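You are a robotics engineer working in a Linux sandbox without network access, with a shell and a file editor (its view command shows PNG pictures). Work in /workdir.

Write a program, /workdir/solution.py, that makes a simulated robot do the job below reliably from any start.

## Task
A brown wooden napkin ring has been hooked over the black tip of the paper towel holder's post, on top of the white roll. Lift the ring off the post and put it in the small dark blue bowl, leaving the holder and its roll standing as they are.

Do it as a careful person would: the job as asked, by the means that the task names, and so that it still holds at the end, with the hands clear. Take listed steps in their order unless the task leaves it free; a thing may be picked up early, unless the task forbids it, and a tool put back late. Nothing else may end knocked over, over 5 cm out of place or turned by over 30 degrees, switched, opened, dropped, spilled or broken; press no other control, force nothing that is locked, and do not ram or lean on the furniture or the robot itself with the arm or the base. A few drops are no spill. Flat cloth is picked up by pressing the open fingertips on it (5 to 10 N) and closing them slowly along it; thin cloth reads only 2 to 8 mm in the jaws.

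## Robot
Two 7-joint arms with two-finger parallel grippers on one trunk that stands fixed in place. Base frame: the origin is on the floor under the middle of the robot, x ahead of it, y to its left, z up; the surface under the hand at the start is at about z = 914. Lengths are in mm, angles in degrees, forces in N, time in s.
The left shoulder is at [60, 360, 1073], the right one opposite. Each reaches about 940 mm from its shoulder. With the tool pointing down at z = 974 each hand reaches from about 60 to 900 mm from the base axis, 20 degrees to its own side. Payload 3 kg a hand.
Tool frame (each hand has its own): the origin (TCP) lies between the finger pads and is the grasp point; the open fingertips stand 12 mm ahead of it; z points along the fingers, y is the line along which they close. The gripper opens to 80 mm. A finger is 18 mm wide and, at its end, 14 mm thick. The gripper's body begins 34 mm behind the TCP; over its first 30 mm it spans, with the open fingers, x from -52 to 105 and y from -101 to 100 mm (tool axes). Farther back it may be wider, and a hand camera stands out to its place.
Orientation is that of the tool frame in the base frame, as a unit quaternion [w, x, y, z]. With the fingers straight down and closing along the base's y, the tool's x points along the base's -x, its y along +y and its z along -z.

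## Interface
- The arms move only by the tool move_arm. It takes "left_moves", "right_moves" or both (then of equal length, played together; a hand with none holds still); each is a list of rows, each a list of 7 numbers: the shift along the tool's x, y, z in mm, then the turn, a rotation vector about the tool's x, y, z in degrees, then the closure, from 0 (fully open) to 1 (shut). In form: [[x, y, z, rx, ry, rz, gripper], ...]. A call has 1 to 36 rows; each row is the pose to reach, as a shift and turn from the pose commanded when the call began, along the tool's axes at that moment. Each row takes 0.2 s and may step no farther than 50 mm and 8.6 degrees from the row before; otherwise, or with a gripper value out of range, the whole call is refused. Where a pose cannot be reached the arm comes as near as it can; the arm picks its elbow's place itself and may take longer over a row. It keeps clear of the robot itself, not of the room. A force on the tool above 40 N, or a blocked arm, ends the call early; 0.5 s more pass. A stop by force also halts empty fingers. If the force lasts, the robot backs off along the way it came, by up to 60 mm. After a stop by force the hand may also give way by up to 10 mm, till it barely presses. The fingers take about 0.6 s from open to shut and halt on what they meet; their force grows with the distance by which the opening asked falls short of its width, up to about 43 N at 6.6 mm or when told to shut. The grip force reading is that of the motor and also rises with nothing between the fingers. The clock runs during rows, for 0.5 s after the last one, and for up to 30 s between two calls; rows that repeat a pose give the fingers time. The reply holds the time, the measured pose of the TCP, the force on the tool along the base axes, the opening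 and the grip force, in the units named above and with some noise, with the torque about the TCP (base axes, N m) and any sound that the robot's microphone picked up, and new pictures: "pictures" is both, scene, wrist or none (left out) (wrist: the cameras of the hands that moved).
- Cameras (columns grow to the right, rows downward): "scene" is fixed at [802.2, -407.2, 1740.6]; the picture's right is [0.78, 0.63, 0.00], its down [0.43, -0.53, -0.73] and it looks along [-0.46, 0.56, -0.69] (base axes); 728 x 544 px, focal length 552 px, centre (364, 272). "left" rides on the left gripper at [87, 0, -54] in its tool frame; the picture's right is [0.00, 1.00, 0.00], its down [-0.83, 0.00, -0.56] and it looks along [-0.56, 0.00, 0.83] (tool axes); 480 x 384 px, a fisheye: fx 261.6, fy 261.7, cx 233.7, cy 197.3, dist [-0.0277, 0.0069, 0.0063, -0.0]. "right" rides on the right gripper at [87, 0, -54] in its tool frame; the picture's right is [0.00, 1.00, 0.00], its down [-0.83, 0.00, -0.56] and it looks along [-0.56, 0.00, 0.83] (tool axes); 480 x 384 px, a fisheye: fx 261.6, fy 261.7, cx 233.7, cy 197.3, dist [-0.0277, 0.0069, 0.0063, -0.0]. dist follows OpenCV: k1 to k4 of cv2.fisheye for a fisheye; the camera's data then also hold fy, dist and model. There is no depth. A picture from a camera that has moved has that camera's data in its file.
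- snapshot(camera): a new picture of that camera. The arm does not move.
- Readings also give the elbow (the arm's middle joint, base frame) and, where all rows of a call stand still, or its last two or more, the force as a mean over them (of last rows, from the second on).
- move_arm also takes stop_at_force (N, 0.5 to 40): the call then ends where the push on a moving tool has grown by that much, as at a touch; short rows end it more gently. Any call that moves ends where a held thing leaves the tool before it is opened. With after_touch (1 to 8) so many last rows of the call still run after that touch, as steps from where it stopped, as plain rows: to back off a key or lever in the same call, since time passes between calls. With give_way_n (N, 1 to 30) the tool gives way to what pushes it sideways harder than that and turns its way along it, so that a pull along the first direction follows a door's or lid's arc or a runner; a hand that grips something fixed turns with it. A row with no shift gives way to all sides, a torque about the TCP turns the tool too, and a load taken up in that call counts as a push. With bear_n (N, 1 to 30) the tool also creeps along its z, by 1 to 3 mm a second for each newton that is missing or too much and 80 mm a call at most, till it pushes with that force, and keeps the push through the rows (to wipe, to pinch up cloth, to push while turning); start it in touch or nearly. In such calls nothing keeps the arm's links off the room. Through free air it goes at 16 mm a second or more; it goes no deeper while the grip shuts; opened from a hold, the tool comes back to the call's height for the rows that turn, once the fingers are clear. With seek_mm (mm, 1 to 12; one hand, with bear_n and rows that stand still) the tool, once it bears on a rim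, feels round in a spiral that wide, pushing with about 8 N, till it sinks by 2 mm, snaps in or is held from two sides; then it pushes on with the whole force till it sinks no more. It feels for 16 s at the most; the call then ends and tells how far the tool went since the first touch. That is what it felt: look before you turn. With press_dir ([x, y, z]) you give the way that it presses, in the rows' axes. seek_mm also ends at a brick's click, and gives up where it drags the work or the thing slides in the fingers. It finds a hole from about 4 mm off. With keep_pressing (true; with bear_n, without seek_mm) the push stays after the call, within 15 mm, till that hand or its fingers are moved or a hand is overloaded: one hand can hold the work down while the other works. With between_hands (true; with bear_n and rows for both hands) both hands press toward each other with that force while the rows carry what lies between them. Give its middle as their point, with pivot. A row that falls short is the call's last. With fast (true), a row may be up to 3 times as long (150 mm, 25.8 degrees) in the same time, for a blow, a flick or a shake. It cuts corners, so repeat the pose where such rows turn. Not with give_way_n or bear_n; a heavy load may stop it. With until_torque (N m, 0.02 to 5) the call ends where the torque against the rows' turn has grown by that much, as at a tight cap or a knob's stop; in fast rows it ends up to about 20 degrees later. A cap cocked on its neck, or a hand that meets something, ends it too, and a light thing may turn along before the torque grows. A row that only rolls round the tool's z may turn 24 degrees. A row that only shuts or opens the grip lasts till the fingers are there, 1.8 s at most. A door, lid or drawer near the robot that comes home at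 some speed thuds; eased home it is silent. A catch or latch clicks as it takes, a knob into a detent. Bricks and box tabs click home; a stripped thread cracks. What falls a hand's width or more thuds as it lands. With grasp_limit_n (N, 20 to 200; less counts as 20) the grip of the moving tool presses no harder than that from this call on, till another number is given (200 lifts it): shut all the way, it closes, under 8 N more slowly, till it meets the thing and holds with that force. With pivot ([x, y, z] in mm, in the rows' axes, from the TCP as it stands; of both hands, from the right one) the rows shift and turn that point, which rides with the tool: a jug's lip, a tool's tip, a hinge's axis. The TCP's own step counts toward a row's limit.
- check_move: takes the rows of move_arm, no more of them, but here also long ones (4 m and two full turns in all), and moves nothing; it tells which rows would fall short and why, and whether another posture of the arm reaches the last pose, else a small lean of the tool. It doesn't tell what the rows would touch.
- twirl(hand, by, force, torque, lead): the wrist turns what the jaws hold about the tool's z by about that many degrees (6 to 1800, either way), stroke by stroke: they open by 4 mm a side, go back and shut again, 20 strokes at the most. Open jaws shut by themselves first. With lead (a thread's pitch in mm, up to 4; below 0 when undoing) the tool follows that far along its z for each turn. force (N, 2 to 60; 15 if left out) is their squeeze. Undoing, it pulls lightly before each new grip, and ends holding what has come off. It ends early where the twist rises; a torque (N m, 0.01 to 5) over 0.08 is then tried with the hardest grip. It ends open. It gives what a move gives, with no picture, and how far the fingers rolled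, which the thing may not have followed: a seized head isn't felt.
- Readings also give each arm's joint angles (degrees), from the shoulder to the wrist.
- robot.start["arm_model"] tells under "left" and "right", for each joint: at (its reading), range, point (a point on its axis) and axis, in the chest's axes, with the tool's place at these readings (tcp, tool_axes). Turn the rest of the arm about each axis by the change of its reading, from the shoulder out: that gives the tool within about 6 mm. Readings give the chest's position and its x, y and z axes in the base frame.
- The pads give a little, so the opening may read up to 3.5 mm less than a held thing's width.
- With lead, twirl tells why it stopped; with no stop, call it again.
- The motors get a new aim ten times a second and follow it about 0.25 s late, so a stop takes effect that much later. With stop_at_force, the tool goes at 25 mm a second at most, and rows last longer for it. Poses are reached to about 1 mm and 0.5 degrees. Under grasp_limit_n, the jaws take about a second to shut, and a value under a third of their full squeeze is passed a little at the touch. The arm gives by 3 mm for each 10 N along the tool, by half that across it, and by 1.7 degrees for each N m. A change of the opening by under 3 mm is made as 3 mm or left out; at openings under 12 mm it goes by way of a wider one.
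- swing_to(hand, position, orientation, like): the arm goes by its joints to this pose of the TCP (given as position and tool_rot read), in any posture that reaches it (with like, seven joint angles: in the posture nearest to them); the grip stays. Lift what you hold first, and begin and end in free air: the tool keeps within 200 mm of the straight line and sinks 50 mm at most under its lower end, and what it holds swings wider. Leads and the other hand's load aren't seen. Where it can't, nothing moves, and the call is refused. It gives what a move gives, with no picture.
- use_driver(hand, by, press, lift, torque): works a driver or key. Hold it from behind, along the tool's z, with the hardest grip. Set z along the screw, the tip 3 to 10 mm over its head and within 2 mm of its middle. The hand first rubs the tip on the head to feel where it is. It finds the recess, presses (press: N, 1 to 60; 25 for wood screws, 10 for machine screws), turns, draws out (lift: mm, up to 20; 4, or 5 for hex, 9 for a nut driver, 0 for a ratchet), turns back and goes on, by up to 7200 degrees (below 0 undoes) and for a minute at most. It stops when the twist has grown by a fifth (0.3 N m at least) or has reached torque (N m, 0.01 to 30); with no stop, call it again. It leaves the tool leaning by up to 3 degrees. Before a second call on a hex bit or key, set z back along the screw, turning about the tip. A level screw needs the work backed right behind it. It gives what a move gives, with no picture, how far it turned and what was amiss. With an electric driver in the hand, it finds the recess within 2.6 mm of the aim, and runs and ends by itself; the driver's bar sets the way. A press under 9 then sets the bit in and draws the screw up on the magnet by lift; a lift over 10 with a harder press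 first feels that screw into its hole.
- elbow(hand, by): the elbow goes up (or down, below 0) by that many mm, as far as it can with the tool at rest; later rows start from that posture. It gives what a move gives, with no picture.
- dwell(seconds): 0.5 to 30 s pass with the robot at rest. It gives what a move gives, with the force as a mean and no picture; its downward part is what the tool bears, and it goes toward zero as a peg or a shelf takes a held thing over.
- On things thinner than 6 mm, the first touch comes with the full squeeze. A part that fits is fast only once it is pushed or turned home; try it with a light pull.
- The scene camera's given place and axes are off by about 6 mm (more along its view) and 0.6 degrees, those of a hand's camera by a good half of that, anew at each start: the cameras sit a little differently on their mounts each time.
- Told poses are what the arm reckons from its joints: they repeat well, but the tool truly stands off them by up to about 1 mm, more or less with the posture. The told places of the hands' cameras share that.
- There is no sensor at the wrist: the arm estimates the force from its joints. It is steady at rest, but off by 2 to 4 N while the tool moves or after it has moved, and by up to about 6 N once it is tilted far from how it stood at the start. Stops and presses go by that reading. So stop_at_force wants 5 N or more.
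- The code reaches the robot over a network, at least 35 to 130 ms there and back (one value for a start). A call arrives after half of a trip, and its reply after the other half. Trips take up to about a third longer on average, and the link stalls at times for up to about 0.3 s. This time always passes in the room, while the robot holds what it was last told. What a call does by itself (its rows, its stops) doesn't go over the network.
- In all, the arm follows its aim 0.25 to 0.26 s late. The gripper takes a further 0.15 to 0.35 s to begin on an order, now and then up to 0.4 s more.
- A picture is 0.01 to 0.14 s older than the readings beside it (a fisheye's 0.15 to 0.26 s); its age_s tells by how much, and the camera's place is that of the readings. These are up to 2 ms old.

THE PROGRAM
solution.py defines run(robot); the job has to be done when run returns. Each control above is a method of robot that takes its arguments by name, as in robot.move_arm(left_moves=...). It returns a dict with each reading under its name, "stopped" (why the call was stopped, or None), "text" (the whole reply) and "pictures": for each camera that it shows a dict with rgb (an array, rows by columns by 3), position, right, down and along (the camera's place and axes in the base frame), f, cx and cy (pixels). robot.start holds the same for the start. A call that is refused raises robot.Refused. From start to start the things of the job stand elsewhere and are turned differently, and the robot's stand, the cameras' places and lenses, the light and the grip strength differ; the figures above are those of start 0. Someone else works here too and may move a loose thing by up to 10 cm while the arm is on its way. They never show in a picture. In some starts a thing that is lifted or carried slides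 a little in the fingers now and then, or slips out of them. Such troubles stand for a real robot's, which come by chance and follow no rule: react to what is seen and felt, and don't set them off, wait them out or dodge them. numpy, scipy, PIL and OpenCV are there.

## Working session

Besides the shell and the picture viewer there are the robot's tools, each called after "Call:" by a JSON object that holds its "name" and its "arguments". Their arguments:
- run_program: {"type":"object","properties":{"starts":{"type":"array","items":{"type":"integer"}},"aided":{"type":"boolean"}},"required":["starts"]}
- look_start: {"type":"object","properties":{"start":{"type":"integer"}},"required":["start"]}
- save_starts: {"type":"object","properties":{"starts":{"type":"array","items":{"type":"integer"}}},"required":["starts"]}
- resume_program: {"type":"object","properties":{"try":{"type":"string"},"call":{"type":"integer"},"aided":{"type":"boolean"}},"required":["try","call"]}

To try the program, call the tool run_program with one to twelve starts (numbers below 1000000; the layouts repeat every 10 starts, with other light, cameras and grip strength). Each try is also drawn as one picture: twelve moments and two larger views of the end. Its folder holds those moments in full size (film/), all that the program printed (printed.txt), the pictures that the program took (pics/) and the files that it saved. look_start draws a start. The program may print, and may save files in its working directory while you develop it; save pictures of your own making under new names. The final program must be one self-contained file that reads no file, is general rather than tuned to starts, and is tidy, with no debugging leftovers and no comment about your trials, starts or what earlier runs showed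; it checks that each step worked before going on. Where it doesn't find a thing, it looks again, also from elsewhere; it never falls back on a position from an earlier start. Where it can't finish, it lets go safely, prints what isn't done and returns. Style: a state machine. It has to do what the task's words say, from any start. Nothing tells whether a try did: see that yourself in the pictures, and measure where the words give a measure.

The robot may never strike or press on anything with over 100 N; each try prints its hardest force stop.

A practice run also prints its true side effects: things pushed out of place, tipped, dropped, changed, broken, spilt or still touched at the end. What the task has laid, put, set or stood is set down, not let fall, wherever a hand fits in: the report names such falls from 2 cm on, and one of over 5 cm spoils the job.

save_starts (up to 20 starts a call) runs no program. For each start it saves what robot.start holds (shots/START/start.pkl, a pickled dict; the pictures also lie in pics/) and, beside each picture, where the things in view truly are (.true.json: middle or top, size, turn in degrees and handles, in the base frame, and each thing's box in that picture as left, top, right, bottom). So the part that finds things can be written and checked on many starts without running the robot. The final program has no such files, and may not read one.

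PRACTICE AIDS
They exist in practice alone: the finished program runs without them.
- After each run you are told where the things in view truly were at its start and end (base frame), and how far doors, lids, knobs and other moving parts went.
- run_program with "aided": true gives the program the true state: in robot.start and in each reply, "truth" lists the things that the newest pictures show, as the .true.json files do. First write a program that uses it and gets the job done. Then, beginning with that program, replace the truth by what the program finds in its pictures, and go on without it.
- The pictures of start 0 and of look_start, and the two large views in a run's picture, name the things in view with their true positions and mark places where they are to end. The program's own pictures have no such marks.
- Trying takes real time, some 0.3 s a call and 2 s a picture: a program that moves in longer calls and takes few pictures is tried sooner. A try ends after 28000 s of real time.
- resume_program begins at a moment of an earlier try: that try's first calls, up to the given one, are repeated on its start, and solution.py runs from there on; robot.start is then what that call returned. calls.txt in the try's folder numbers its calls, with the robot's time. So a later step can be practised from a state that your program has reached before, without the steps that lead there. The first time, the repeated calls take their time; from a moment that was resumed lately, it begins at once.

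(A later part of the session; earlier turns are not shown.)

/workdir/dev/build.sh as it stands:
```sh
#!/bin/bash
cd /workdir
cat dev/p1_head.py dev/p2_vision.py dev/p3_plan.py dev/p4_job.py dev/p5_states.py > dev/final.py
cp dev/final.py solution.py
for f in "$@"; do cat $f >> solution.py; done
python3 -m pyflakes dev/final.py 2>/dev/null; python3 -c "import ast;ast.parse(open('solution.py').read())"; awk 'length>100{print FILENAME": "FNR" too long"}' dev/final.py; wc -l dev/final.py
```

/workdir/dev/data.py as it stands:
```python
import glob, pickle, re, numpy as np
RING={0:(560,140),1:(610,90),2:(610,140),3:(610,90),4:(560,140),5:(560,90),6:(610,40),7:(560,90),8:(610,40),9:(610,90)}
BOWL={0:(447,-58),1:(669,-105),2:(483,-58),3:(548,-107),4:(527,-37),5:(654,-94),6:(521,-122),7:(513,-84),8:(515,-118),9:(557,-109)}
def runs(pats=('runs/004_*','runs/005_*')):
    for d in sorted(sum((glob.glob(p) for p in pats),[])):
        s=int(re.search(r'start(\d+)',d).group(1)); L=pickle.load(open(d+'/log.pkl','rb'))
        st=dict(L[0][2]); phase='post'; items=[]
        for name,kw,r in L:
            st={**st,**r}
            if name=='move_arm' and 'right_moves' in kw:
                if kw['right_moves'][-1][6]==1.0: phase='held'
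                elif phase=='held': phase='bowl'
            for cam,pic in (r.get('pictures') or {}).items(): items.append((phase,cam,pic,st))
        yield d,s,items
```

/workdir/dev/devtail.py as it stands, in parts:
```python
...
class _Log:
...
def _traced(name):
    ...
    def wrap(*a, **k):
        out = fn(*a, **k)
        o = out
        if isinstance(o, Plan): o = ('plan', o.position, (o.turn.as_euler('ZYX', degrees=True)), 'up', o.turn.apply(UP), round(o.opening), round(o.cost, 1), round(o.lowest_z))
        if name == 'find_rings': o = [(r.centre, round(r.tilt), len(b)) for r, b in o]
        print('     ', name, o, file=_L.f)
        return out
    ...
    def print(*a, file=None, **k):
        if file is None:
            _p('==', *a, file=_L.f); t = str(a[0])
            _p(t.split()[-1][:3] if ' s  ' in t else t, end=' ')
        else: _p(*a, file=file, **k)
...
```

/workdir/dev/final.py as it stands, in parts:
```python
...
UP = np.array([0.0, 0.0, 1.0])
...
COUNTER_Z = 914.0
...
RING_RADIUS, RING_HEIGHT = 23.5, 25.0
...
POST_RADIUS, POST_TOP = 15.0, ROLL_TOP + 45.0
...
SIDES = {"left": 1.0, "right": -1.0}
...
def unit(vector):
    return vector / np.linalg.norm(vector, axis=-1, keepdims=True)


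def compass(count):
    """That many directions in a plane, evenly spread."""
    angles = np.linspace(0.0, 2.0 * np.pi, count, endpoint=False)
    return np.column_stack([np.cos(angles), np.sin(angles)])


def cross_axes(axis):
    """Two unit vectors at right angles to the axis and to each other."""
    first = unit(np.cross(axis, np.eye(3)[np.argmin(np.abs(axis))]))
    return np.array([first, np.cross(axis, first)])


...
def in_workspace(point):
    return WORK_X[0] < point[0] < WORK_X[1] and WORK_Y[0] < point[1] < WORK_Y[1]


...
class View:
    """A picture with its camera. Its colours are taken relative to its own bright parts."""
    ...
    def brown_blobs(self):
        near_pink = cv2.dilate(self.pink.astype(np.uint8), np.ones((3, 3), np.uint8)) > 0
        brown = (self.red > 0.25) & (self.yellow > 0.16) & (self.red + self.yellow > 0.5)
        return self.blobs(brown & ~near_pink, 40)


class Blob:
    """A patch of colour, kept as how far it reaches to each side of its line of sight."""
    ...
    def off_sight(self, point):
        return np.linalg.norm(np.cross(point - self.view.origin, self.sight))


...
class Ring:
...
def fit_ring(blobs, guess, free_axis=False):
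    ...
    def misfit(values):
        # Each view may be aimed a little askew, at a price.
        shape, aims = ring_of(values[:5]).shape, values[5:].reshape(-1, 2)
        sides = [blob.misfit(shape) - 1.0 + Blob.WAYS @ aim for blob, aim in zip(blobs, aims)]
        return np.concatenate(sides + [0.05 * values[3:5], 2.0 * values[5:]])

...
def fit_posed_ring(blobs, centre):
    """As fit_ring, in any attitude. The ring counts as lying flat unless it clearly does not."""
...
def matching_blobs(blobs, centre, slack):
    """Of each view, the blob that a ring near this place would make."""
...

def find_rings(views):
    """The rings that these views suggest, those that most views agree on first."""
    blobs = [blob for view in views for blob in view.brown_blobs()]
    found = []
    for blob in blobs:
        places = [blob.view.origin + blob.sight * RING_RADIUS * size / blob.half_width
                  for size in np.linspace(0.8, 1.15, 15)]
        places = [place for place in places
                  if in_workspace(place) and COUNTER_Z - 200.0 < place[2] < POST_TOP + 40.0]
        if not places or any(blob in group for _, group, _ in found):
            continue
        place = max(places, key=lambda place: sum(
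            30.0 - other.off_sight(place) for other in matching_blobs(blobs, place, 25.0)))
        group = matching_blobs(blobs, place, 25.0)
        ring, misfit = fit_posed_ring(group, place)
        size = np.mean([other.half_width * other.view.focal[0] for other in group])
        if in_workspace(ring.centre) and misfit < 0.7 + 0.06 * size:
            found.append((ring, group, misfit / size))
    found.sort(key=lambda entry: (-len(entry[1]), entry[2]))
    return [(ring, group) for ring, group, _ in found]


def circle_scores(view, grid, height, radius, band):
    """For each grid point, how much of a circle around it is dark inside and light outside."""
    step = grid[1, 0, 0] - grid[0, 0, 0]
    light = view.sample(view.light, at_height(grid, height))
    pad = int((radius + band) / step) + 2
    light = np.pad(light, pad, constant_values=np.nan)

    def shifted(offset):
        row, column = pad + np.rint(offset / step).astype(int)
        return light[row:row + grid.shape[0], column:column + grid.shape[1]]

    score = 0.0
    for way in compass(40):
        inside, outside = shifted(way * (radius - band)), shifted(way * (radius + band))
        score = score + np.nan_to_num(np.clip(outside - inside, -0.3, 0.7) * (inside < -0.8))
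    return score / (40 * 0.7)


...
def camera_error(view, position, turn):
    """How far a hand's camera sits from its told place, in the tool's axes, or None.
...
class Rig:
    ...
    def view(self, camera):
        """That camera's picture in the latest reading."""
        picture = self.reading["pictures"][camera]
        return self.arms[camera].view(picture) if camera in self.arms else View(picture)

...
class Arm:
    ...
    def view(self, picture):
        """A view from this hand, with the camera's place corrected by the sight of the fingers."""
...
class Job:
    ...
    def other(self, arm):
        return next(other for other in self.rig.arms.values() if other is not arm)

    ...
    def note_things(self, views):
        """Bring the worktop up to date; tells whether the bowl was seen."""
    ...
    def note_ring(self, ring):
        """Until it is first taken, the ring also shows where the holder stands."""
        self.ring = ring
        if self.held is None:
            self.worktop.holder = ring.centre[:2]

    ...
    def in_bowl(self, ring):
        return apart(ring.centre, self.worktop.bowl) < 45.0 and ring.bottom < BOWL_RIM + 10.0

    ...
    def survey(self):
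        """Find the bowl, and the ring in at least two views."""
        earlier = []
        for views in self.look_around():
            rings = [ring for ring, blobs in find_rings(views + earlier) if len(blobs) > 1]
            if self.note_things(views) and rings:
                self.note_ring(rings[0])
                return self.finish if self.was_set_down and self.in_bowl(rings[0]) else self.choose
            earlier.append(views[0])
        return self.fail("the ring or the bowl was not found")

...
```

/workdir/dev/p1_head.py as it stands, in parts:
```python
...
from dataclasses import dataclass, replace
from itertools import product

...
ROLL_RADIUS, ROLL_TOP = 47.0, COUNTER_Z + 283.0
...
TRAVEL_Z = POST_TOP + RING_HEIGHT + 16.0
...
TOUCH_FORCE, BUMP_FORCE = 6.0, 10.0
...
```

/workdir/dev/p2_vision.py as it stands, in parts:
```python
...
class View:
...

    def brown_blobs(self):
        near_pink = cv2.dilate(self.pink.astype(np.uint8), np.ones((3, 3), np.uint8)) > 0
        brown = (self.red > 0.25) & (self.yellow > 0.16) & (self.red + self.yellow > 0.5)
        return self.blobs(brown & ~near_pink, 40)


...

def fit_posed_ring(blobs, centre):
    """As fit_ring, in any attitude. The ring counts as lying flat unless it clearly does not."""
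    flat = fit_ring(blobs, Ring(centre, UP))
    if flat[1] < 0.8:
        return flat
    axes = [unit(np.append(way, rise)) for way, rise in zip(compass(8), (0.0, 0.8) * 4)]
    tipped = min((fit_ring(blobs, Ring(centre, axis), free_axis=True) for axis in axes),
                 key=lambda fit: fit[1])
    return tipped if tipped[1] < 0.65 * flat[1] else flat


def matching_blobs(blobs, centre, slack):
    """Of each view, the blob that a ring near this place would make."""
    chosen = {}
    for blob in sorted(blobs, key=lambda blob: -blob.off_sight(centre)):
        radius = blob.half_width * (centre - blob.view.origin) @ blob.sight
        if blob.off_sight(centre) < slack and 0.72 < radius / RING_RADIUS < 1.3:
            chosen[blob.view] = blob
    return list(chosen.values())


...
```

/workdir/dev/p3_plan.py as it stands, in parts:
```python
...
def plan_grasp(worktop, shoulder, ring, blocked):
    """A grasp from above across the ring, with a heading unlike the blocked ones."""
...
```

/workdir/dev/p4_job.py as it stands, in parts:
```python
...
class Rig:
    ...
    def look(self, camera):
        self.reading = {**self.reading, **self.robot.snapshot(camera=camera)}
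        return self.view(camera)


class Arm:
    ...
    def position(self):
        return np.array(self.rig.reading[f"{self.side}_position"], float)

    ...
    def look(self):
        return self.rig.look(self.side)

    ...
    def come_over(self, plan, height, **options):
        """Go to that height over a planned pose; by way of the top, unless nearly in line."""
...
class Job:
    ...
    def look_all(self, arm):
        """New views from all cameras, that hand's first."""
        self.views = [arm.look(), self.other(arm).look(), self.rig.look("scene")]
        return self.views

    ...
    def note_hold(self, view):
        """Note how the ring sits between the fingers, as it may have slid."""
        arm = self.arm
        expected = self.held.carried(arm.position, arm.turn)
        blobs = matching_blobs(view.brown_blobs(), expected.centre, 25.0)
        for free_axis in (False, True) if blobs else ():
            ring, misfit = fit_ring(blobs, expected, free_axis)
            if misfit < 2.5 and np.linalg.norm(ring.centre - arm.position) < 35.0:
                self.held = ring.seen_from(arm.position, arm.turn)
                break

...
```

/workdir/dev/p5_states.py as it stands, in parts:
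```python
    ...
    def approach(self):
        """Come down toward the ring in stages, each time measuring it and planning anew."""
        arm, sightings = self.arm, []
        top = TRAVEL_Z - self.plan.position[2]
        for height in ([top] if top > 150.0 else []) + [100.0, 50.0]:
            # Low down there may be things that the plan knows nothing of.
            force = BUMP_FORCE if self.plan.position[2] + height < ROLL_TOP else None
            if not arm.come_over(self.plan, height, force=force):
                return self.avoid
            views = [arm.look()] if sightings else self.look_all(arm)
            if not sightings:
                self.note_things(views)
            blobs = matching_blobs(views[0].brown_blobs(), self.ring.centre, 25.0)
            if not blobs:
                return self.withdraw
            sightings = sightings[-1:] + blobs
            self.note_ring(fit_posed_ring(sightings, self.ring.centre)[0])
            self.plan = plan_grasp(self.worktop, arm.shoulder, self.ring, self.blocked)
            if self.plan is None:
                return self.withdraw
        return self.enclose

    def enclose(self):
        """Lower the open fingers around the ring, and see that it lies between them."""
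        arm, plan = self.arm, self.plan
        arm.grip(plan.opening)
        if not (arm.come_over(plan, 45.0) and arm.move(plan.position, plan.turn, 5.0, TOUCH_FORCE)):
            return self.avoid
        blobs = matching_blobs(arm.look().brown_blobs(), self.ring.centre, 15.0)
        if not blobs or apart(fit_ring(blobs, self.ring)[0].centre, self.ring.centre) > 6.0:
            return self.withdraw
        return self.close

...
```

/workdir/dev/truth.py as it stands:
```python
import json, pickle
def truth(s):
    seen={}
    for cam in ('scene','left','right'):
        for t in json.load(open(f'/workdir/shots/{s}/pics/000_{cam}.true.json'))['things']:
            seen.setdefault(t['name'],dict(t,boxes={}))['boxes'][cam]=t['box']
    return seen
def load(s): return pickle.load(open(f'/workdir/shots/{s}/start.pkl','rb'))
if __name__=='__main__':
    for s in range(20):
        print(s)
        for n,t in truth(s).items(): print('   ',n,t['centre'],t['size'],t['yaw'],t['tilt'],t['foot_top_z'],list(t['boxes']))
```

View /workdir/dev/a.png

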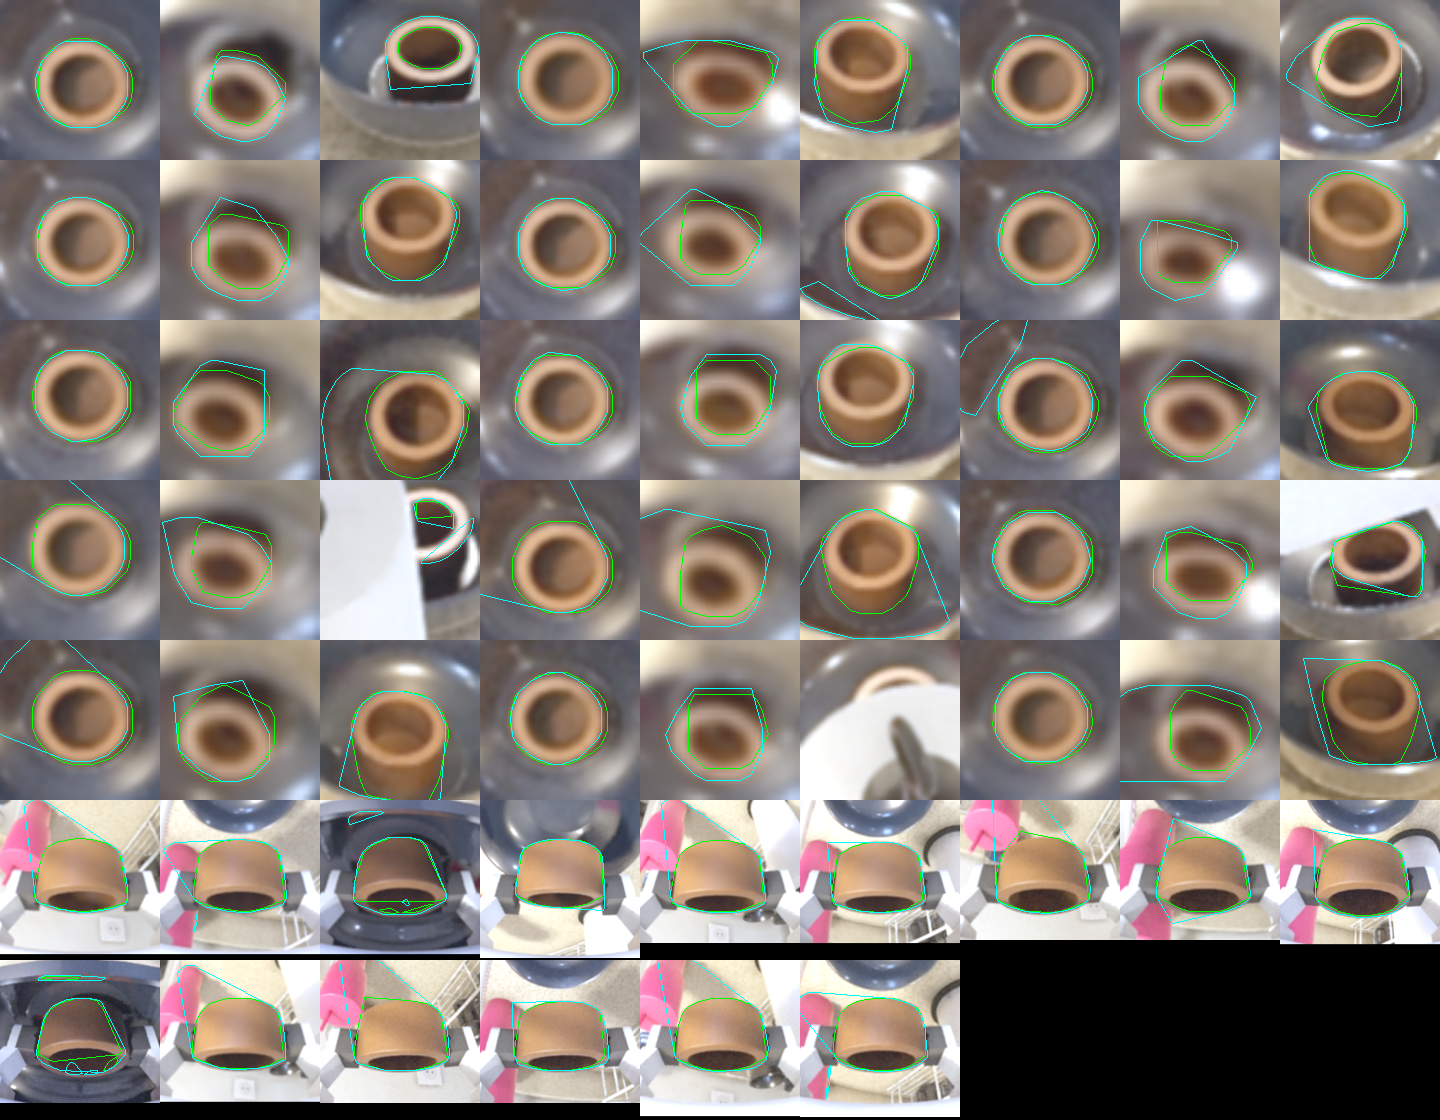

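```bash
cd /workdir; python3 - <<'E'
p=open('dev/p2_vision.py').read()
p=p.replace("blob.misfit(shape) - 1.0 + Blob.WAYS @ aim","blob.misfit(shape) + Blob.WAYS @ aim")
old=p[p.index('def find_rings'):p.index('def circle_scores')]
new='''def find_ring(views):
    """The ring that most of these views agree on, two at the least; or None."""
    blobs = [blob for view in views for blob in view.brown_blobs()]
    found, explained = [], set()
    for blob in blobs:
        places = [blob.view.origin + blob.sight * RING_RADIUS * size / blob.half_width
                  for size in np.linspace(0.8, 1.15, 15)]
        places = [place for place in places
                  if in_workspace(place) and COUNTER_Z - 200.0 < place[2] < POST_TOP + 40.0]
        if not places or blob in explained:
            continue
        place = max(places, key=lambda place: sum(
            30.0 - other.off_sight(place) for other in matching_blobs(blobs, place, 25.0)))
        group = matching_blobs(blobs, place, 25.0)
        while len(group) > 1:
            ring, misfit = fit_posed_ring(group, place)
            size = np.mean([other.half_width * other.view.focal[0] for other in group])
            if in_workspace(ring.centre) and misfit < 0.7 + 0.06 * size:
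                found.append((-len(group), misfit / size, ring))
                explained.update(group)
                break
            # Glare or something in the way may have cut a blob short.
            group.remove(max(group, key=lambda other: np.std(other.misfit(ring.shape))))
    return min(found, key=lambda entry: entry[:2])[2] if found else None


'''
p=p.replace(old,new)
open('dev/p2_vision.py','w').write(p)
p=open('dev/p5_states.py').read()
p=p.replace('''            rings = [ring for ring, blobs in find_rings(views + earlier) if len(blobs) > 1]
            if self.note_things(views) and rings:
                self.note_ring(rings[0])
                return self.finish if self.was_set_down and self.in_bowl(rings[0]) else self.choose
''','''            ring = find_ring(views + earlier)
            if self.note_things(views) and ring is not None:
                self.note_ring(ring)
                return self.finish if self.was_set_down and self.in_bowl(ring) else self.choose
''').replace("Find the bowl, and the ring in at least two views.","Find the ring and the bowl.")
open('dev/p5_states.py','w').write(p)
p=open('dev/devtail.py').read()
p=p.replace("""if name == 'find_rings': o = [(r.centre, round(r.tilt), len(b)) for r, b in o]""","""if isinstance(o, Ring): o = (o.centre, round(o.tilt))""").replace("'find_rings'","'find_ring'")
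open('dev/devtail.py','w').write(p)
E
dev/build.sh dev/devtail.py
cat > dev/t12.py <<'E'
import sys, time; sys.path.insert(0,'dev')
exec(open('dev/final.py').read())
from data import *
from truth import *
np.set_printoptions(precision=0,suppress=True,linewidth=200)
def show(r,c): return None if r is None else f'{r.centre-c} {r.tilt:.0f}'
for s in range(20):
    d=load(s); t0=time.time(); V=[View(d['pictures'][c]) for c in ('left','right','scene')]
    print(s,show(find_ring(V),[*RING[s%10],1209]),f'{time.time()-t0:.1f}',end=' | ')
print()
for d,s,it in runs(sys.argv[1:]):
    V=[View(x[2]) for x in it]
    held=[i for i,x in enumerate(it) if x[0]=='held']
    print(s,show(find_ring(V[:3]),[*RING[s%10],1209]),show(find_ring(V[-3:]),[*BOWL[s%10],933]),'held',show(find_ring([V[i] for i in held[:3]]),[*BOWL[s%10],1277]))
E
python3 dev/t12.py 'runs/004*' 'runs/005*'
```

```text
952 dev/final.py
0 [ 1.  0. -1.] 0 0.4 | 1 [ 3. -5.  6.] 0 1.9 | 2 [ 2. -2. -2.] 0 0.4 | 3 [ 0.  3. -5.] 0 0.4 | 4 [ 0. -3.  1.] 0 0.4 | 5 [  5.  -2. -16.] 36 2.4 | 6 [ 5.  1. -3.] 0 0.1 | 7 [ 8.  2. -5.] 0 0.3 | 8 [ -2. -11.   3.] 0 0.4 | 9 [-5. -0.  1.] 0 0.4 | 10 [-1. -3.  4.] 0 0.8 | 11 [ 0.  1. -3.] 0 0.4 | 12 [ 22.  17. -25.] 0 0.4 | 13 [12.  5. -6.] 0 0.4 | 14 [ 3.  1. -4.] 0 0.4 | 15 [ 1. -2. -1.] 0 0.4 | 16 [ 6. -3.  5.] 0 0.4 | 17 [  7.  -3. -12.] 0 0.4 | 18 [ 4. -3. -4.] 0 0.4 | 19 [-3. -0.  1.] 0 0.1 | 
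20 [-5. -6.  5.] 0 [ 0.  1. -2.] 44 held [ -2.   4. -10.] 0
21 [-6. -0.  4.] 0 [-8. -0.  5.] 0 held [-12.   0.  -4.] 15
22 [-3. -4.  3.] 0 [-4. -4.  5.] 0 held [-5. -3. -6.] 23
23 [1. 1. 5.] 0 [-2.  3.  8.] 0 held None
24 [ 1.  7. -6.] 0 [-3. -0.  1.] 0 held None
25 [2. 2. 4.] 0 [-4.  2. 10.] 0 held None
26 [13.  7. -7.] 0 [-7. -4. 10.] 0 held None
27 [-0.  4. -2.] 0 [-4.  4.  0.] 0 held None
28 [ 3. -2. -2.] 0 [-4. -2.  8.] 0 held [-4.  2.  2.] 0
29 [11. 15. -9.] 0 [-10.  -6.   1.] 42 held None
30 [ 2. -2.  2.] 0 [-1. -1. 11.] 0 held None
31 [-4.  2.  5.] 0 [-8.  2.  9.] 32 held None
32 [ 3. -1. -2.] 0 [-3. -7.  9.] 0 held [-1. -5.  0.] 22
33 [-6.  3. -1.] 28 [ 2. -2. -3.] 42 held None
34 [ 6. -1. -4.] 0 [-0. -2.  9.] 0 held None
```

```bash
cd /workdir; cat > dev/t13.py <<'E'
import sys, time; sys.path.insert(0,'dev')
exec(open('dev/final.py').read())
from data import *
from truth import *
np.set_printoptions(precision=1,suppress=True,linewidth=200)
def pose(st,side): return np.array(st[side+'_position']),Rotation.from_quat(np.roll(st[side+'_tool_rot'],-1))
import os
if not os.path.exists('/tmp/D.pkl'):
    G={k:[] for k in ('start','post','bowl','bowl1')}
    def mk(items):
        E={}
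        for side in SIDES:
            e=[camera_error(View(pic),*pose(st,side)) for ph,cam,pic,st in [x for x in items if x[1]==side and x[3][side+'_width']>79][:3]]
            E[side]=np.median([x for x in e if x is not None],axis=0)
        return [(ph,cam,{**pic,'position':pic['position']+(pose(st,cam)[1].apply(E[cam]) if cam in E else 0)}) for ph,cam,pic,st in items]
    for s in range(20):
        d=load(s); it=mk([('post',c,d['pictures'][c],d) for c in d['pictures']]); G['start'].append((np.array([*RING[s%10],1209.]),[x[2] for x in it]))
    for d,s,items in runs():
        it=mk(items); rc=np.array([*RING[s%10],1209.]); bc=np.array([*BOWL[s%10],933.])-[2,1,0]
        G['start'].append((rc,[x[2] for x in it[:3]]))
        G['post'].append((rc,[x[2] for x in it if x[0]=='post' and x[1]=='right'][-3:-1]))
        G['bowl'].append((bc,[x[2] for x in it if x[0]=='bowl']))
        G['bowl1'].append((bc,[x[2] for x in it if x[0]=='bowl'][:1]))
    pickle.dump(G,open('/tmp/D.pkl','wb'))
G=pickle.load(open('/tmp/D.pkl','rb'))
G={k:[(c,matching_blobs([b for p in ps for b in View(p).brown_blobs()],c,25)) for c,ps in v] for k,v in G.items()}
def mkfit(e0,w,aim):
    def fit_ring(blobs, guess, free_axis=False):
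        sideways = cross_axes(guess.axis) * free_axis
        def ring_of(values): return Ring(guess.centre + values[:3], unit(guess.axis + values[3:] @ sideways / 30.0))
        def misfit(values):
            shape, aims = ring_of(values[:5]).shape, values[5:].reshape(-1, 3)
            sides = [blob.misfit(shape) -e0 - a[2] + Blob.WAYS @ a[:2] for blob, a in zip(blobs, aims)]
            return np.concatenate(sides + [0.05 * values[3:5], (aims*[aim,aim,w]).ravel()])
        fit = least_squares(misfit, np.full(5 + 3 * len(blobs), 0.1), loss="soft_l1", max_nfev=40)
        return ring_of(fit.x[:5]), np.abs(fit.fun[:len(blobs) * len(Blob.WAYS)]).mean()
    return fit_ring
def ms(a): a=np.array(a); return f'{a.mean(0)}±{a.std(0)} max {np.abs(a).max(0)}'
for ch in (0,1.5):
  RING_OUTLINE=((-12.5,23.5-ch),(-12.5+ch,23.5),(12.5-ch,23.5),(12.5,23.5-ch))
  for e0,w,aim in ((0.7,100,2),(0.3,100,2),(0.3,4,2),(0.3,2,2),(0.3,2,1)):
    fit_ring=mkfit(e0,w,aim); print(ch,e0,w,aim)
    for k,v in G.items():
        out=[];ratio=[]
        for c,b in v:
            r,m=fit_ring(b,Ring(c,UP)); out.append([*(r.centre-c),m])
            if m>0.8:
                t=min((fit_ring(b,Ring(c,unit(np.append(way,rise))),True) for way,rise in zip(compass(4),(0.8,)*4)),key=lambda f:f[1]); ratio.append(round(t[1]/m,2))
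        print('    ',k,ms(out),[float(x) for x in sorted(ratio)[:5]])
E
time python3 dev/t13.py
```

```text
0 0.7 100 2
     start [-0.2 -0.2 -0.1  0.8]±[4.5 3.  4.2 0.4] max [12.2  8.7 13.5  2.9] [0.69, 0.77, 0.86, 0.87, 0.91]
     post [-0.3 -0.1  1.8  0.9]±[0.5 0.5 0.8 0.1] max [1.  1.2 2.8 1. ] [0.71, 0.78, 0.82, 0.83, 0.83]
     bowl [-2.6 -0.9 12.9  1. ]±[2.7 2.4 5.2 0.1] max [ 8.   5.8 20.4  1.2] [0.55, 0.59, 0.64, 0.65, 0.66]
     bowl1 [-7.  -3.3 36.8  0.6]±[2.4 2.1 4.5 0. ] max [11.7  6.4 42.9  0.7] []
0 0.3 100 2
     start [ 1.   0.2 -1.3  1. ]±[5.5 4.2 5.2 0.5] max [22.6 19.  23.   3.3] [0.69, 0.71, 0.74, 0.79, 0.83]
     post [0.2 0.4 0.9 0.9]±[0.5 0.5 0.9 0.1] max [1.3 1.7 2.2 1.1] [0.72, 0.78, 0.82, 0.83, 0.83]
     bowl [-1.9 -0.5  8.5  0.9]±[2.6 2.3 3.5 0.2] max [ 6.9  4.2 14.8  1.3] [0.52, 0.54, 0.59, 0.6, 0.65]
     bowl1 [-5.4 -2.4 28.3  0.6]±[2.4 2.1 4.7 0. ] max [10.3  5.8 34.8  0.7] []
0 0.3 4 2
     start [-1.1  0.   1.3  0.5]±[4.9 2.8 4.1 0.2] max [13.1  8.6 10.1  1.2] [0.98, 0.99, 1.01, 1.06, 1.07]
     post [-0.   0.2  1.4  0.8]±[0.5 0.5 0.9 0.1] max [1.2 1.2 2.8 0.9] [0.73, 0.85, 0.86, 0.86, 0.86]
     bowl [-0.6 -0.2  0.4  0.6]±[2.7 3.  7.9 0.1] max [ 5.3  8.1 23.   0.8] [0.76]
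     bowl1 [-5.4 -2.4 28.1  0.6]±[2.4 2.1 4.7 0. ] max [10.2  5.7 34.6  0.7] []
0 0.3 2 2
     start [-1.2 -0.   1.5  0.5]±[5.1 2.8 4.2 0.2] max [14.1  8.6 10.   1.2] [0.99, 0.99, 1.01, 1.04, 1.07]
     post [-0.2 -0.   1.7  0.8]±[0.6 0.5 1.  0.1] max [1.2 0.9 3.2 0.9] [0.84, 0.85, 0.86, 0.86, 0.86]
     bowl [-0.5  0.1 -0.4  0.6]±[2.8 2.5 8.3 0.1] max [ 5.3  5.6 23.9  0.8] [0.78]
     bowl1 [-5.2 -2.3 27.4  0.6]±[2.4 2.1 4.7 0. ] max [10.1  5.7 33.9  0.7] []
0 0.3 2 1
     start [-1.  -0.1  1.2  0.5]±[4.9 2.7 4.  0.2] max [12.1  7.9  9.3  1.1] [0.99, 1.0, 1.01, 1.05]
     post [-0.2  0.1  1.5  0.8]±[0.6 0.5 0.9 0.1] max [1.2 1.1 3.1 0.9] [0.85, 0.85, 0.85, 0.85, 0.86]
     bowl [-0.8 -0.2  0.6  0.6]±[2.9 2.6 7.6 0.1] max [ 6.2  6.8 21.5  0.8] [0.76]
     bowl1 [-5.4 -2.3 27.4  0.6]±[2.4 2.1 4.7 0. ] max [10.2  5.6 33.9  0.7] []
1.5 0.7 100 2
     start [-1.6 -0.7  1.4  0.8]±[3.9 2.4 3.7 0.4] max [10.1  5.9  7.7  2.5] [0.72, 0.77, 0.78, 0.87, 0.88]
     post [-1.9 -1.5  4.1  1.1]±[0.6 0.7 0.8 0.1] max [3.  2.8 5.  1.2] [0.67, 0.75, 0.77, 0.78, 0.78]
     bowl [-2.9 -1.2 15.5  1. ]±[2.8 2.4 6.1 0.2] max [ 8.7  6.8 25.5  1.3] [0.61, 0.69, 0.77, 0.77, 0.79]
     bowl1 [-7.4 -3.6 39.9  0.5]±[2.4 2.1 4.4 0. ] max [12.1  6.8 46.1  0.6] []
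1.5 0.3 100 2
     start [-0.3 -0.2  0.   0.8]±[4.6 2.9 4.3 0.4] max [12.4  8.  13.7  2.8] [0.72, 0.75, 0.88, 0.88, 0.88]
     post [-1.4 -1.   3.3  1.1]±[0.6 0.7 0.9 0.1] max [2.4 2.3 4.4 1.3] [0.65, 0.76, 0.77, 0.77, 0.77]
     bowl [-2.2 -0.6 10.6  0.9]±[2.6 2.2 4.1 0.1] max [ 6.8  4.9 17.3  1.2] [0.56, 0.63, 0.7, 0.73, 0.75]
     bowl1 [-5.9 -2.7 31.5  0.5]±[2.4 2.1 4.7 0. ] max [10.6  5.9 38.   0.6] []
1.5 0.3 4 2
     start [-1.3 -0.1  1.4  0.5]±[4.9 2.8 4.  0.2] max [13.2  8.4  9.6  1.1] [0.96, 0.99, 1.01, 1.03]
     post [-1.5 -1.2  3.6  1. ]±[0.6 0.6 0.9 0.1] max [2.7 2.5 4.8 1.2] [0.68, 0.76, 0.78, 0.8, 0.8]
     bowl [-0.6 -0.2  0.6  0.5]±[2.7 3.  7.9 0.1] max [ 5.3  8.2 22.6  0.8] []
     bowl1 [-5.8 -2.7 31.3  0.5]±[2.4 2.1 4.7 0. ] max [10.6  5.9 37.8  0.6] []
1.5 0.3 2 2
     start [-1.4 -0.1  1.5  0.5]±[5.1 2.9 4.2 0.2] max [14.1  8.5  9.8  1.1] [0.96, 0.99, 1.0, 1.02]
     post [-1.6 -1.2  3.7  1. ]±[0.7 0.6 1.  0.1] max [2.9 2.6 5.  1.2] [0.69, 0.76, 0.78, 0.81, 0.81]
     bowl [-0.5  0.1 -0.2  0.5]±[2.8 2.6 8.3 0.1] max [ 5.3  5.8 23.7  0.7] []
     bowl1 [-5.7 -2.6 30.8  0.5]±[2.4 2.1 4.7 0. ] max [10.5  5.9 37.4  0.6] []
1.5 0.3 2 1
     start [-1.3 -0.2  1.3  0.5]±[4.8 2.8 3.9 0.2] max [12.4  7.8  9.   1.1] [0.96, 0.99, 1.01, 1.02]
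     post [-1.7 -1.3  3.7  1. ]±[0.6 0.7 0.9 0.1] max [3.  2.7 5.1 1.2] [0.69, 0.76, 0.79, 0.81, 0.81]
     bowl [-0.7 -0.2  0.9  0.5]±[2.9 2.6 7.5 0.1] max [ 6.1  6.9 21.   0.7] []
     bowl1 [-5.8 -2.6 30.8  0.5]±[2.4 2.1 4.7 0. ] max [10.6  5.8 37.4  0.6] []
real	1m34.211s
user	1m32.725s
sys	0m1.928s
```

```bash
cd /workdir; python3 - <<'E'
p=open('dev/p2_vision.py').read()
old=p[p.index('    def misfit(values):'):p.index('def fit_posed_ring')]
new='''    def misfit(values):
        # At a price, each blob may lie a little aside, and blur may have swollen or shrunk it.
        shape, flaws = ring_of(values[:5]).shape, values[5:].reshape(-1, 3)
        sides = [blob.misfit(shape) + Blob.WAYS @ flaw[:2] + flaw[2]
                 for blob, flaw in zip(blobs, flaws)]
        return np.concatenate(sides + [0.05 * values[3:5], (flaws * (2.0, 2.0, 4.0)).ravel()])

    fit = least_squares(misfit, np.full(5 + 3 * len(blobs), 0.1), loss="soft_l1", max_nfev=40)
    return ring_of(fit.x[:5]), np.abs(fit.fun[:len(blobs) * len(Blob.WAYS)]).mean()


'''
p=p.replace(old,new)
p=p.replace('''    def brown_blobs(self):
''','''    @cached_property
    def brown_blobs(self):
''')
old=p[p.index('def matching_blobs'):p.index('def find_ring')]
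new='''def matching_blobs(views, centre, slack=25.0):
    """Of each view that has one, the blob that a ring near this place would make."""
    def fits(blob):
        radius = blob.half_width * (centre - blob.view.origin) @ blob.sight
        return blob.off_sight(centre) < slack and 0.72 < radius / RING_RADIUS < 1.3

    fitting = (list(filter(fits, view.brown_blobs)) for view in views)
    return [min(blobs, key=lambda blob: blob.off_sight(centre)) for blobs in fitting if blobs]


'''
p=p.replace(old,new)
p=p.replace('''    blobs = [blob for view in views for blob in view.brown_blobs()]
    found, explained = [], set()
    for blob in blobs:
''','''    found, explained = [], set()
    for blob in (blob for view in views for blob in view.brown_blobs):
''').replace("matching_blobs(blobs, place, 25.0)","matching_blobs(views, place)")
open('dev/p2_vision.py','w').write(p)
p=open('dev/p1_head.py').read()
p=p.replace("from itertools","from functools import cached_property\nfrom itertools")
open('dev/p1_head.py','w').write(p)
p=open('dev/p4_job.py').read()
p=p.replace("matching_blobs(view.brown_blobs(), expected.centre, 25.0)","matching_blobs([view], expected.centre)")
open('dev/p4_job.py','w').write(p)
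p=open('dev/p5_states.py').read()
old=p[p.index('        arm, sightings = self.arm, []'):p.index('            self.plan = plan_grasp(self.worktop, arm.shoulder, self.ring, self.blocked)\n            if self.plan is None:\n                return self.withdraw')]
new='''        arm, views = self.arm, []
        top = TRAVEL_Z - self.plan.position[2]
        for height in ([top] if top > 150.0 else []) + [100.0, 50.0]:
            # Low down there may be things that the plan knows nothing of.
            force = BUMP_FORCE if self.plan.position[2] + height < ROLL_TOP else None
            if not arm.come_over(self.plan, height, force=force):
                return self.avoid
            if views:
                views = [arm.look(), views[0]]
            else:
                views = self.look_all(arm)
                self.note_things(views)
            if not matching_blobs(views[:1], self.ring.centre):
                return self.withdraw
            blobs = matching_blobs(views, self.ring.centre)
            self.note_ring(fit_posed_ring(blobs, self.ring.centre)[0])
'''
p=p.replace(old,new)
p=p.replace("matching_blobs(arm.look().brown_blobs(), self.ring.centre, 15.0)","matching_blobs([arm.look()], self.ring.centre)")
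open('dev/p5_states.py','w').write(p)
p=open('dev/p2_vision.py').read()
p=p.replace("def matching_blobs(views, centre, slack=25.0):","def matching_blobs(views, centre):").replace("blob.off_sight(centre) < slack","blob.off_sight(centre) < 25.0")
open('dev/p2_vision.py','w').write(p)
E
cat > dev/drop.py <<'E'


def _hook(L):
    rng = np.random.default_rng(int(abs(np.sum(L.start['pictures']['scene']['position'])) * 1000))
    mode = rng.choice(_MODES); share = rng.uniform(0.1, 0.9)
    print(f'[{mode} {share:.1f}]')
    real = L._r; state = {'done': False}
    class R:
        def __getattr__(s, n): return getattr(real, n)
        def move_arm(s, **kw):
            key = 'right_moves' if 'right_moves' in kw else 'left_moves'
            rows = np.array(kw[key]); far = np.linalg.norm(rows[-1, :3])
            kind = None
            if rows[-1, 6] == 1.0 and far > 40:
                kind = 'lift' if 'stop_at_force' in kw else 'down' if rows[-1, 2] > 0.9 * far else 'fly'
            if kind == mode and not state['done']:
                state['done'] = True
                k = max(0, int(share * len(rows)) - 1); rows[k:, 6] = 1 - 58 / 80
                real.move_arm(**{**kw, key: rows.tolist()})
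                return real.move_arm(**{key: [[0, 0, 0, 0, 0, 0, 1.0]] * 2})
            return real.move_arm(**kw)
    L._r = R()
E
echo "_MODES=['lift','fly','fly','down']" > dev/modes.py
dev/build.sh dev/devtail.py dev/drop.py dev/modes.py; python3 dev/t12.py 'runs/004*' 'runs/005*'
```

```text
955 dev/final.py
0 [-1. -2.  2.] 0 0.1 | 1 [-3. -3.  6.] 0 0.9 | 2 [-1. -2.  1.] 0 0.1 | 3 [-0.  4. -3.] 0 0.1 | 4 [-5. -2.  6.] 0 0.1 | 5 [ 6.  5. -6.] 0 0.4 | 6 [ 5.  0. -2.] 0 0.1 | 7 [-1. -0.  3.] 0 0.1 | 8 [ -2. -11.   3.] 0 0.1 | 9 [-6. -1.  3.] 0 0.1 | 10 [-2. -4.  6.] 0 0.6 | 11 [-1.  1. -0.] 0 0.1 | 12 [-8. -2.  1.] 0 0.4 | 13 [10.  7. -5.] 0 0.5 | 14 [ 2. -0. -2.] 0 0.5 | 15 [-7. -2.  7.] 0 0.1 | 16 [ 6. -3.  6.] 0 0.5 | 17 [ 3. -2. -9.] 0 0.1 | 18 [4. 2. 2.] 0 0.1 | 19 [-3. -0.  2.] 0 0.1 | 
20 [-7. -5.  7.] 0 [-1.  0.  1.] 0 held [-8. -1. -4.] 0
21 [-8. -2.  6.] 0 [-8.  1.  2.] 0 held [-12.   0.  -4.] 15
22 [-3. -4.  4.] 0 [-4. -4.  4.] 0 held [-5. -3. -6.] 22
23 [0. 1. 5.] 0 [-3.  4.  6.] 0 held None
24 [-0.  6. -5.] 0 [-3.  0. -1.] 0 held None
25 [-1. -1.  7.] 0 [-4.  2. 10.] 0 held [-5.  2.  3.] 0
26 [12.  7. -7.] 0 [  2.  -0. -22.] 0 held [21.  4.  1.] 0
27 [-4.  4.  1.] 0 [-3.  4. -2.] 0 held None
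28 [ 2. -2. -0.] 0 [-2. -7. -5.] 0 held [-4.  2.  2.] 0
29 [-5.  0.  1.] 0 [-10.  -7.   0.] 0 held [-6. -1.  1.] 14
30 [ 0. -1.  6.] 0 [-1. -0.  8.] 0 held None
31 [-6.  3.  7.] 0 [-9.  2. 10.] 0 held None
32 [ 3. -1. -1.] 0 [-0. -9. -5.] 0 held [-1. -5.  1.] 22
33 [-5.  6.  5.] 0 [ 2. -2. -3.] 0 held None
34 [ 2. -0.  1.] 0 [ 1. -1.  7.] 0 held None
```

Call:
{"name": "run_program", "arguments": {"starts": [100,101,102,103,104,105,106,107,108,109]}}

```text
start 100: the program ran to its end; ended at 196 s after 119 calls; force stops 0; side effects: napkin ring was dropped, not set down; picture: runs/006_start100/film.png
truly, at the start (base frame, mm): napkin ring middle [560.0, 140.0, 1209.0], turned -90.0 degrees; dark blue bowl middle [447.0, -58.0, 942.0], turned -53.0 degrees; pink straw cup lid middle [668.0, -90.0, 1135.0], turned -90.0 degrees; pink straw cup middle [668.0, -90.0, 1009.0], turned -90.0 degrees; paper towel roll middle [560.0, 140.0, 1059.0], turned -90.0 degrees
truly, at the end (base frame, mm): napkin ring middle [435.0, -63.0, 933.0], turned -85.0 degrees; dark blue bowl middle [447.0, -58.0, 942.0], turned -53.0 degrees; pink straw cup lid middle [668.0, -90.0, 1135.0], turned -90.0 degrees; paper towel roll middle [560.0, 140.0, 1059.0], turned -90.0 degrees; pink straw cup middle [668.0, -90.0, 1009.0], turned -90.0 degrees; paper towel holder middle [560.0, 140.0, 1064.0], turned -90.0 degrees
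[down 0.8] sur cho app enc clo lif car low wit sur cho app wit sur cho app enc wit sur cho app wit sur cho app wit sur cho app wit sur cho app wit sur cho app wit giv Not done: the step 'survey' kept failing.

start 101: the program ran to its end; ended at 72 s after 54 calls; force stops 0; side effects: paper towel holder was pushed out of place; picture: runs/006_start101/film.png
truly, at the start (base frame, mm): napkin ring middle [610.0, 90.0, 1209.0], turned -90.0 degrees; dark blue bowl middle [669.0, -105.0, 942.0], turned -24.0 degrees; paper towel roll middle [610.0, 90.0, 1059.0], turned -90.0 degrees
truly, at the end (base frame, mm): napkin ring middle [667.0, -94.0, 933.0], turned -120.0 degrees; dark blue bowl middle [669.0, -106.0, 942.0], turned -24.0 degrees; paper towel roll middle [643.0, 16.0, 1059.0], turned -125.0 degrees; pink straw cup lid middle [868.0, -140.0, 1135.0], turned -90.0 degrees; pink straw cup middle [868.0, -140.0, 1009.0], turned -90.0 degrees; bottle of dish soap cap middle [990.0, -120.0, 1149.0], turned -90.0 degrees; paper towel holder middle [635.0, 15.0, 1064.0], turned -116.0 degrees; bottle of dish soap middle [990.0, -120.0, 1028.0], turned -90.0 degrees; steel mixing bowl middle [695.0, -397.0, 976.0], turned -90.0 degrees
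truly, parts that move: kitchen sink hot tap turns from 0 (shut) to 85 (open) degrees: 0 at the start, 0 to 0 on the way, 0 at the end; cutlery top drawer slides from 0 (shut) to 380 (open) mm: 0 at the start, 0 to 0 on the way, 0 at the end
[fly 0.2] sur cho app enc clo lif car wit sur cho app enc clo lif car low tou rel wit sur fin Done: the ring lies in the bowl.

start 102: the program ran to its end; ended at 59 s after 53 calls; force stops 0; side effects: paper towel holder was pushed out of place; picture: runs/006_start102/film.png
truly, at the start (base frame, mm): napkin ring middle [610.0, 140.0, 1209.0], turned -90.0 degrees; dark blue bowl middle [483.0, -58.0, 942.0], turned 91.0 degrees; paper towel roll middle [610.0, 140.0, 1059.0], turned -90.0 degrees
truly, at the end (base frame, mm): napkin ring middle [481.0, -58.0, 933.0], turned -95.0 degrees; dark blue bowl middle [476.0, -65.0, 942.0], turned 101.0 degrees; paper towel roll middle [551.0, 26.0, 1059.0], turned -124.0 degrees; pink straw cup lid middle [735.0, -90.0, 1135.0], turned -90.0 degrees; paper towel holder middle [545.0, 39.0, 1064.0], turned -117.0 degrees; pink straw cup middle [735.0, -90.0, 1009.0], turned -90.0 degrees
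[fly 0.2] sur cho app enc clo lif car wit sur cho app enc clo lif car low tou rel wit sur fin Done: the ring lies in the bowl.

start 103: the program ran to its end; ended at 24 s after 22 calls; force stops 0; side effects: napkin ring was dropped, not set down; picture: runs/006_start103/film.png
truly, at the start (base frame, mm): napkin ring middle [610.0, 90.0, 1209.0], turned -90.0 degrees; dark blue bowl middle [548.0, -107.0, 942.0], turned 53.0 degrees; paper towel roll middle [610.0, 90.0, 1059.0], turned -90.0 degrees
truly, at the end (base frame, mm): napkin ring middle [603.0, -42.0, 937.0], turned -8.0 degrees; dark blue bowl middle [548.0, -107.0, 942.0], turned 53.0 degrees; pink straw cup lid middle [738.0, -140.0, 1135.0], turned -90.0 degrees; paper towel roll middle [610.0, 90.0, 1059.0], turned -90.0 degrees; pink straw cup middle [738.0, -140.0, 1009.0], turned -90.0 degrees; paper towel holder middle [610.0, 90.0, 1064.0], turned -90.0 degrees; bottle of dish soap cap middle [990.0, -120.0, 1149.0], turned -90.0 degrees; steel mixing bowl middle [695.0, -397.0, 976.0], turned -90.0 degrees
[fly 0.5] sur cho app enc clo lif car wit sur cho giv Not done: no hand can get at both the ring and the bowl.

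start 104: the program ran to its end; ended at 55 s after 52 calls; force stops 0; side effects: none; picture: runs/006_start104/film.png
truly, at the start (base frame, mm): napkin ring middle [560.0, 140.0, 1209.0], turned -90.0 degrees; dark blue bowl middle [527.0, -37.0, 942.0], turned 60.0 degrees; paper towel roll middle [560.0, 140.0, 1059.0], turned -90.0 degrees
truly, at the end (base frame, mm): napkin ring middle [524.0, -39.0, 933.0], turned -98.0 degrees; dark blue bowl middle [527.0, -37.0, 942.0], turned 60.0 degrees; pink straw cup lid middle [704.0, -90.0, 1135.0], turned -90.0 degrees; paper towel roll middle [560.0, 140.0, 1059.0], turned -90.0 degrees; pink straw cup middle [704.0, -90.0, 1009.0], turned -90.0 degrees; paper towel holder middle [560.0, 140.0, 1064.0], turned -90.0 degrees; bottle of dish soap cap middle [940.0, -70.0, 1149.0], turned -90.0 degrees
truly, parts that move: cutlery top drawer slides from 0 (shut) to 380 (open) mm: 0 at the start, 0 to 0 on the way, 0 at the end
[lift 0.6] sur cho app enc clo lif car wit sur cho app enc clo lif car low tou rel wit sur fin Done: the ring lies in the bowl.

start 105: the program ran to its end; ended at 53 s after 52 calls; force stops 0; side effects: none; picture: runs/006_start105/film.png
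truly, at the start (base frame, mm): napkin ring middle [560.0, 90.0, 1209.0], turned -90.0 degrees; dark blue bowl middle [654.0, -94.0, 942.0], turned 94.0 degrees; paper towel roll middle [560.0, 90.0, 1059.0], turned -90.0 degrees
truly, at the end (base frame, mm): napkin ring middle [653.0, -95.0, 933.0], turned -119.0 degrees; dark blue bowl middle [654.0, -94.0, 942.0], turned 94.0 degrees; pink straw cup lid middle [789.0, -140.0, 1135.0], turned -90.0 degrees; paper towel roll middle [560.0, 90.0, 1059.0], turned -90.0 degrees; pink straw cup middle [789.0, -140.0, 1009.0], turned -90.0 degrees; bottle of dish soap cap middle [940.0, -120.0, 1149.0], turned -90.0 degrees; bottle of dish soap middle [940.0, -120.0, 1028.0], turned -90.0 degrees; paper towel holder middle [560.0, 90.0, 1064.0], turned -90.0 degrees; steel mixing bowl middle [645.0, -397.0, 976.0], turned -90.0 degrees
truly, parts that move: kitchen sink hot tap turns from 0 (shut) to 85 (open) degrees: 0 at the start, 0 to 0 on the way, 0 at the end
[fly 0.1] sur cho app enc clo lif car wit sur cho app enc clo lif car low tou rel wit sur fin Done: the ring lies in the bowl.

start 106: the program ran to its end; ended at 57 s after 52 calls; force stops 0; side effects: none; picture: runs/006_start106/film.png
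truly, at the start (base frame, mm): napkin ring middle [610.0, 40.0, 1209.0], turned -90.0 degrees; dark blue bowl middle [521.0, -122.0, 942.0], turned -101.0 degrees; paper towel roll middle [610.0, 40.0, 1059.0], turned -90.0 degrees
truly, at the end (base frame, mm): napkin ring middle [517.0, -123.0, 933.0], turned -98.0 degrees; dark blue bowl middle [521.0, -122.0, 942.0], turned -101.0 degrees; paper towel roll middle [610.0, 40.0, 1059.0], turned -90.0 degrees; pink straw cup lid middle [808.0, -190.0, 1135.0], turned -90.0 degrees; paper towel holder middle [610.0, 40.0, 1064.0], turned -90.0 degrees; pink straw cup middle [808.0, -190.0, 1009.0], turned -90.0 degrees
truly, parts that move: cutlery top drawer slides from 0 (shut) to 380 (open) mm: 0 at the start, 0 to 0 on the way, 0 at the end
[lift 0.4] sur cho app enc clo lif car wit sur cho app enc clo lif car low tou rel wit sur fin Done: the ring lies in the bowl.

start 107: the program ran to its end; ended at 54 s after 52 calls; force stops 0; side effects: none; picture: runs/006_start107/film.png
truly, at the start (base frame, mm): napkin ring middle [560.0, 90.0, 1209.0], turned -90.0 degrees; dark blue bowl middle [513.0, -84.0, 942.0], turned -51.0 degrees; paper towel roll middle [560.0, 90.0, 1059.0], turned -90.0 degrees; pink straw cup lid middle [734.0, -140.0, 1135.0], turned -90.0 degrees
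truly, at the end (base frame, mm): napkin ring middle [508.0, -85.0, 933.0], turned -105.0 degrees; dark blue bowl middle [513.0, -84.0, 942.0], turned -51.0 degrees; pink straw cup lid middle [734.0, -140.0, 1135.0], turned -90.0 degrees; paper towel roll middle [560.0, 90.0, 1059.0], turned -90.0 degrees; pink straw cup middle [734.0, -140.0, 1009.0], turned -90.0 degrees; paper towel holder middle [560.0, 90.0, 1064.0], turned -90.0 degrees
truly, parts that move: cutlery top drawer slides from 0 (shut) to 380 (open) mm: 0 at the start, 0 to 0 on the way, 0 at the end
[lift 0.7] sur cho app enc clo lif car wit sur cho app enc clo lif car low tou rel wit sur fin Done: the ring lies in the bowl.

start 108: the program ran to its end; ended at 70 s after 68 calls; force stops 0; side effects: none; picture: runs/006_start108/film.png
truly, at the start (base frame, mm): napkin ring middle [610.0, 40.0, 1209.0], turned -90.0 degrees; dark blue bowl middle [515.0, -118.0, 942.0], turned -90.0 degrees; paper towel roll middle [610.0, 40.0, 1059.0], turned -90.0 degrees; pink straw cup lid middle [680.0, -148.0, 1135.0], turned -90.0 degrees
truly, at the end (base frame, mm): napkin ring middle [513.0, -119.0, 944.0], turned -63.0 degrees; dark blue bowl middle [515.0, -118.0, 942.0], turned -90.0 degrees; pink straw cup lid middle [680.0, -148.0, 1135.0], turned -90.0 degrees; paper towel roll middle [610.0, 40.0, 1059.0], turned -90.0 degrees; pink straw cup middle [680.0, -148.0, 1009.0], turned -90.0 degrees; paper towel holder middle [610.0, 40.0, 1064.0], turned -90.0 degrees
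truly, parts that move: cutlery top drawer slides from 0 (shut) to 380 (open) mm: 0 at the start, 0 to 0 on the way, 0 at the end
[fly 0.3] sur cho app enc clo lif car wit sur cho app enc clo lif wit sur cho app enc clo lif car low tou rel wit sur fin Done: the ring lies in the bowl.

start 109: the program ran to its end; ended at 33 s after 33 calls; force stops 0; side effects: napkin ring was dropped, not set down; picture: runs/006_start109/film.png
truly, at the start (base frame, mm): napkin ring middle [610.0, 90.0, 1209.0], turned -90.0 degrees; dark blue bowl middle [557.0, -109.0, 942.0], turned -178.0 degrees; paper towel roll middle [610.0, 90.0, 1059.0], turned -90.0 degrees
truly, at the end (base frame, mm): napkin ring middle [546.0, -114.0, 933.0], turned -104.0 degrees; dark blue bowl middle [557.0, -109.0, 942.0], turned -178.0 degrees; paper towel roll middle [610.0, 90.0, 1059.0], turned -90.0 degrees; pink straw cup lid middle [806.0, -140.0, 1135.0], turned -90.0 degrees; pink straw cup middle [806.0, -140.0, 1009.0], turned -90.0 degrees; paper towel holder middle [610.0, 90.0, 1064.0], turned -90.0 degrees
[down 0.5] sur cho app enc clo lif car low wit sur cho app wit sur cho giv Not done: no hand can get at both the ring and the bowl.
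```

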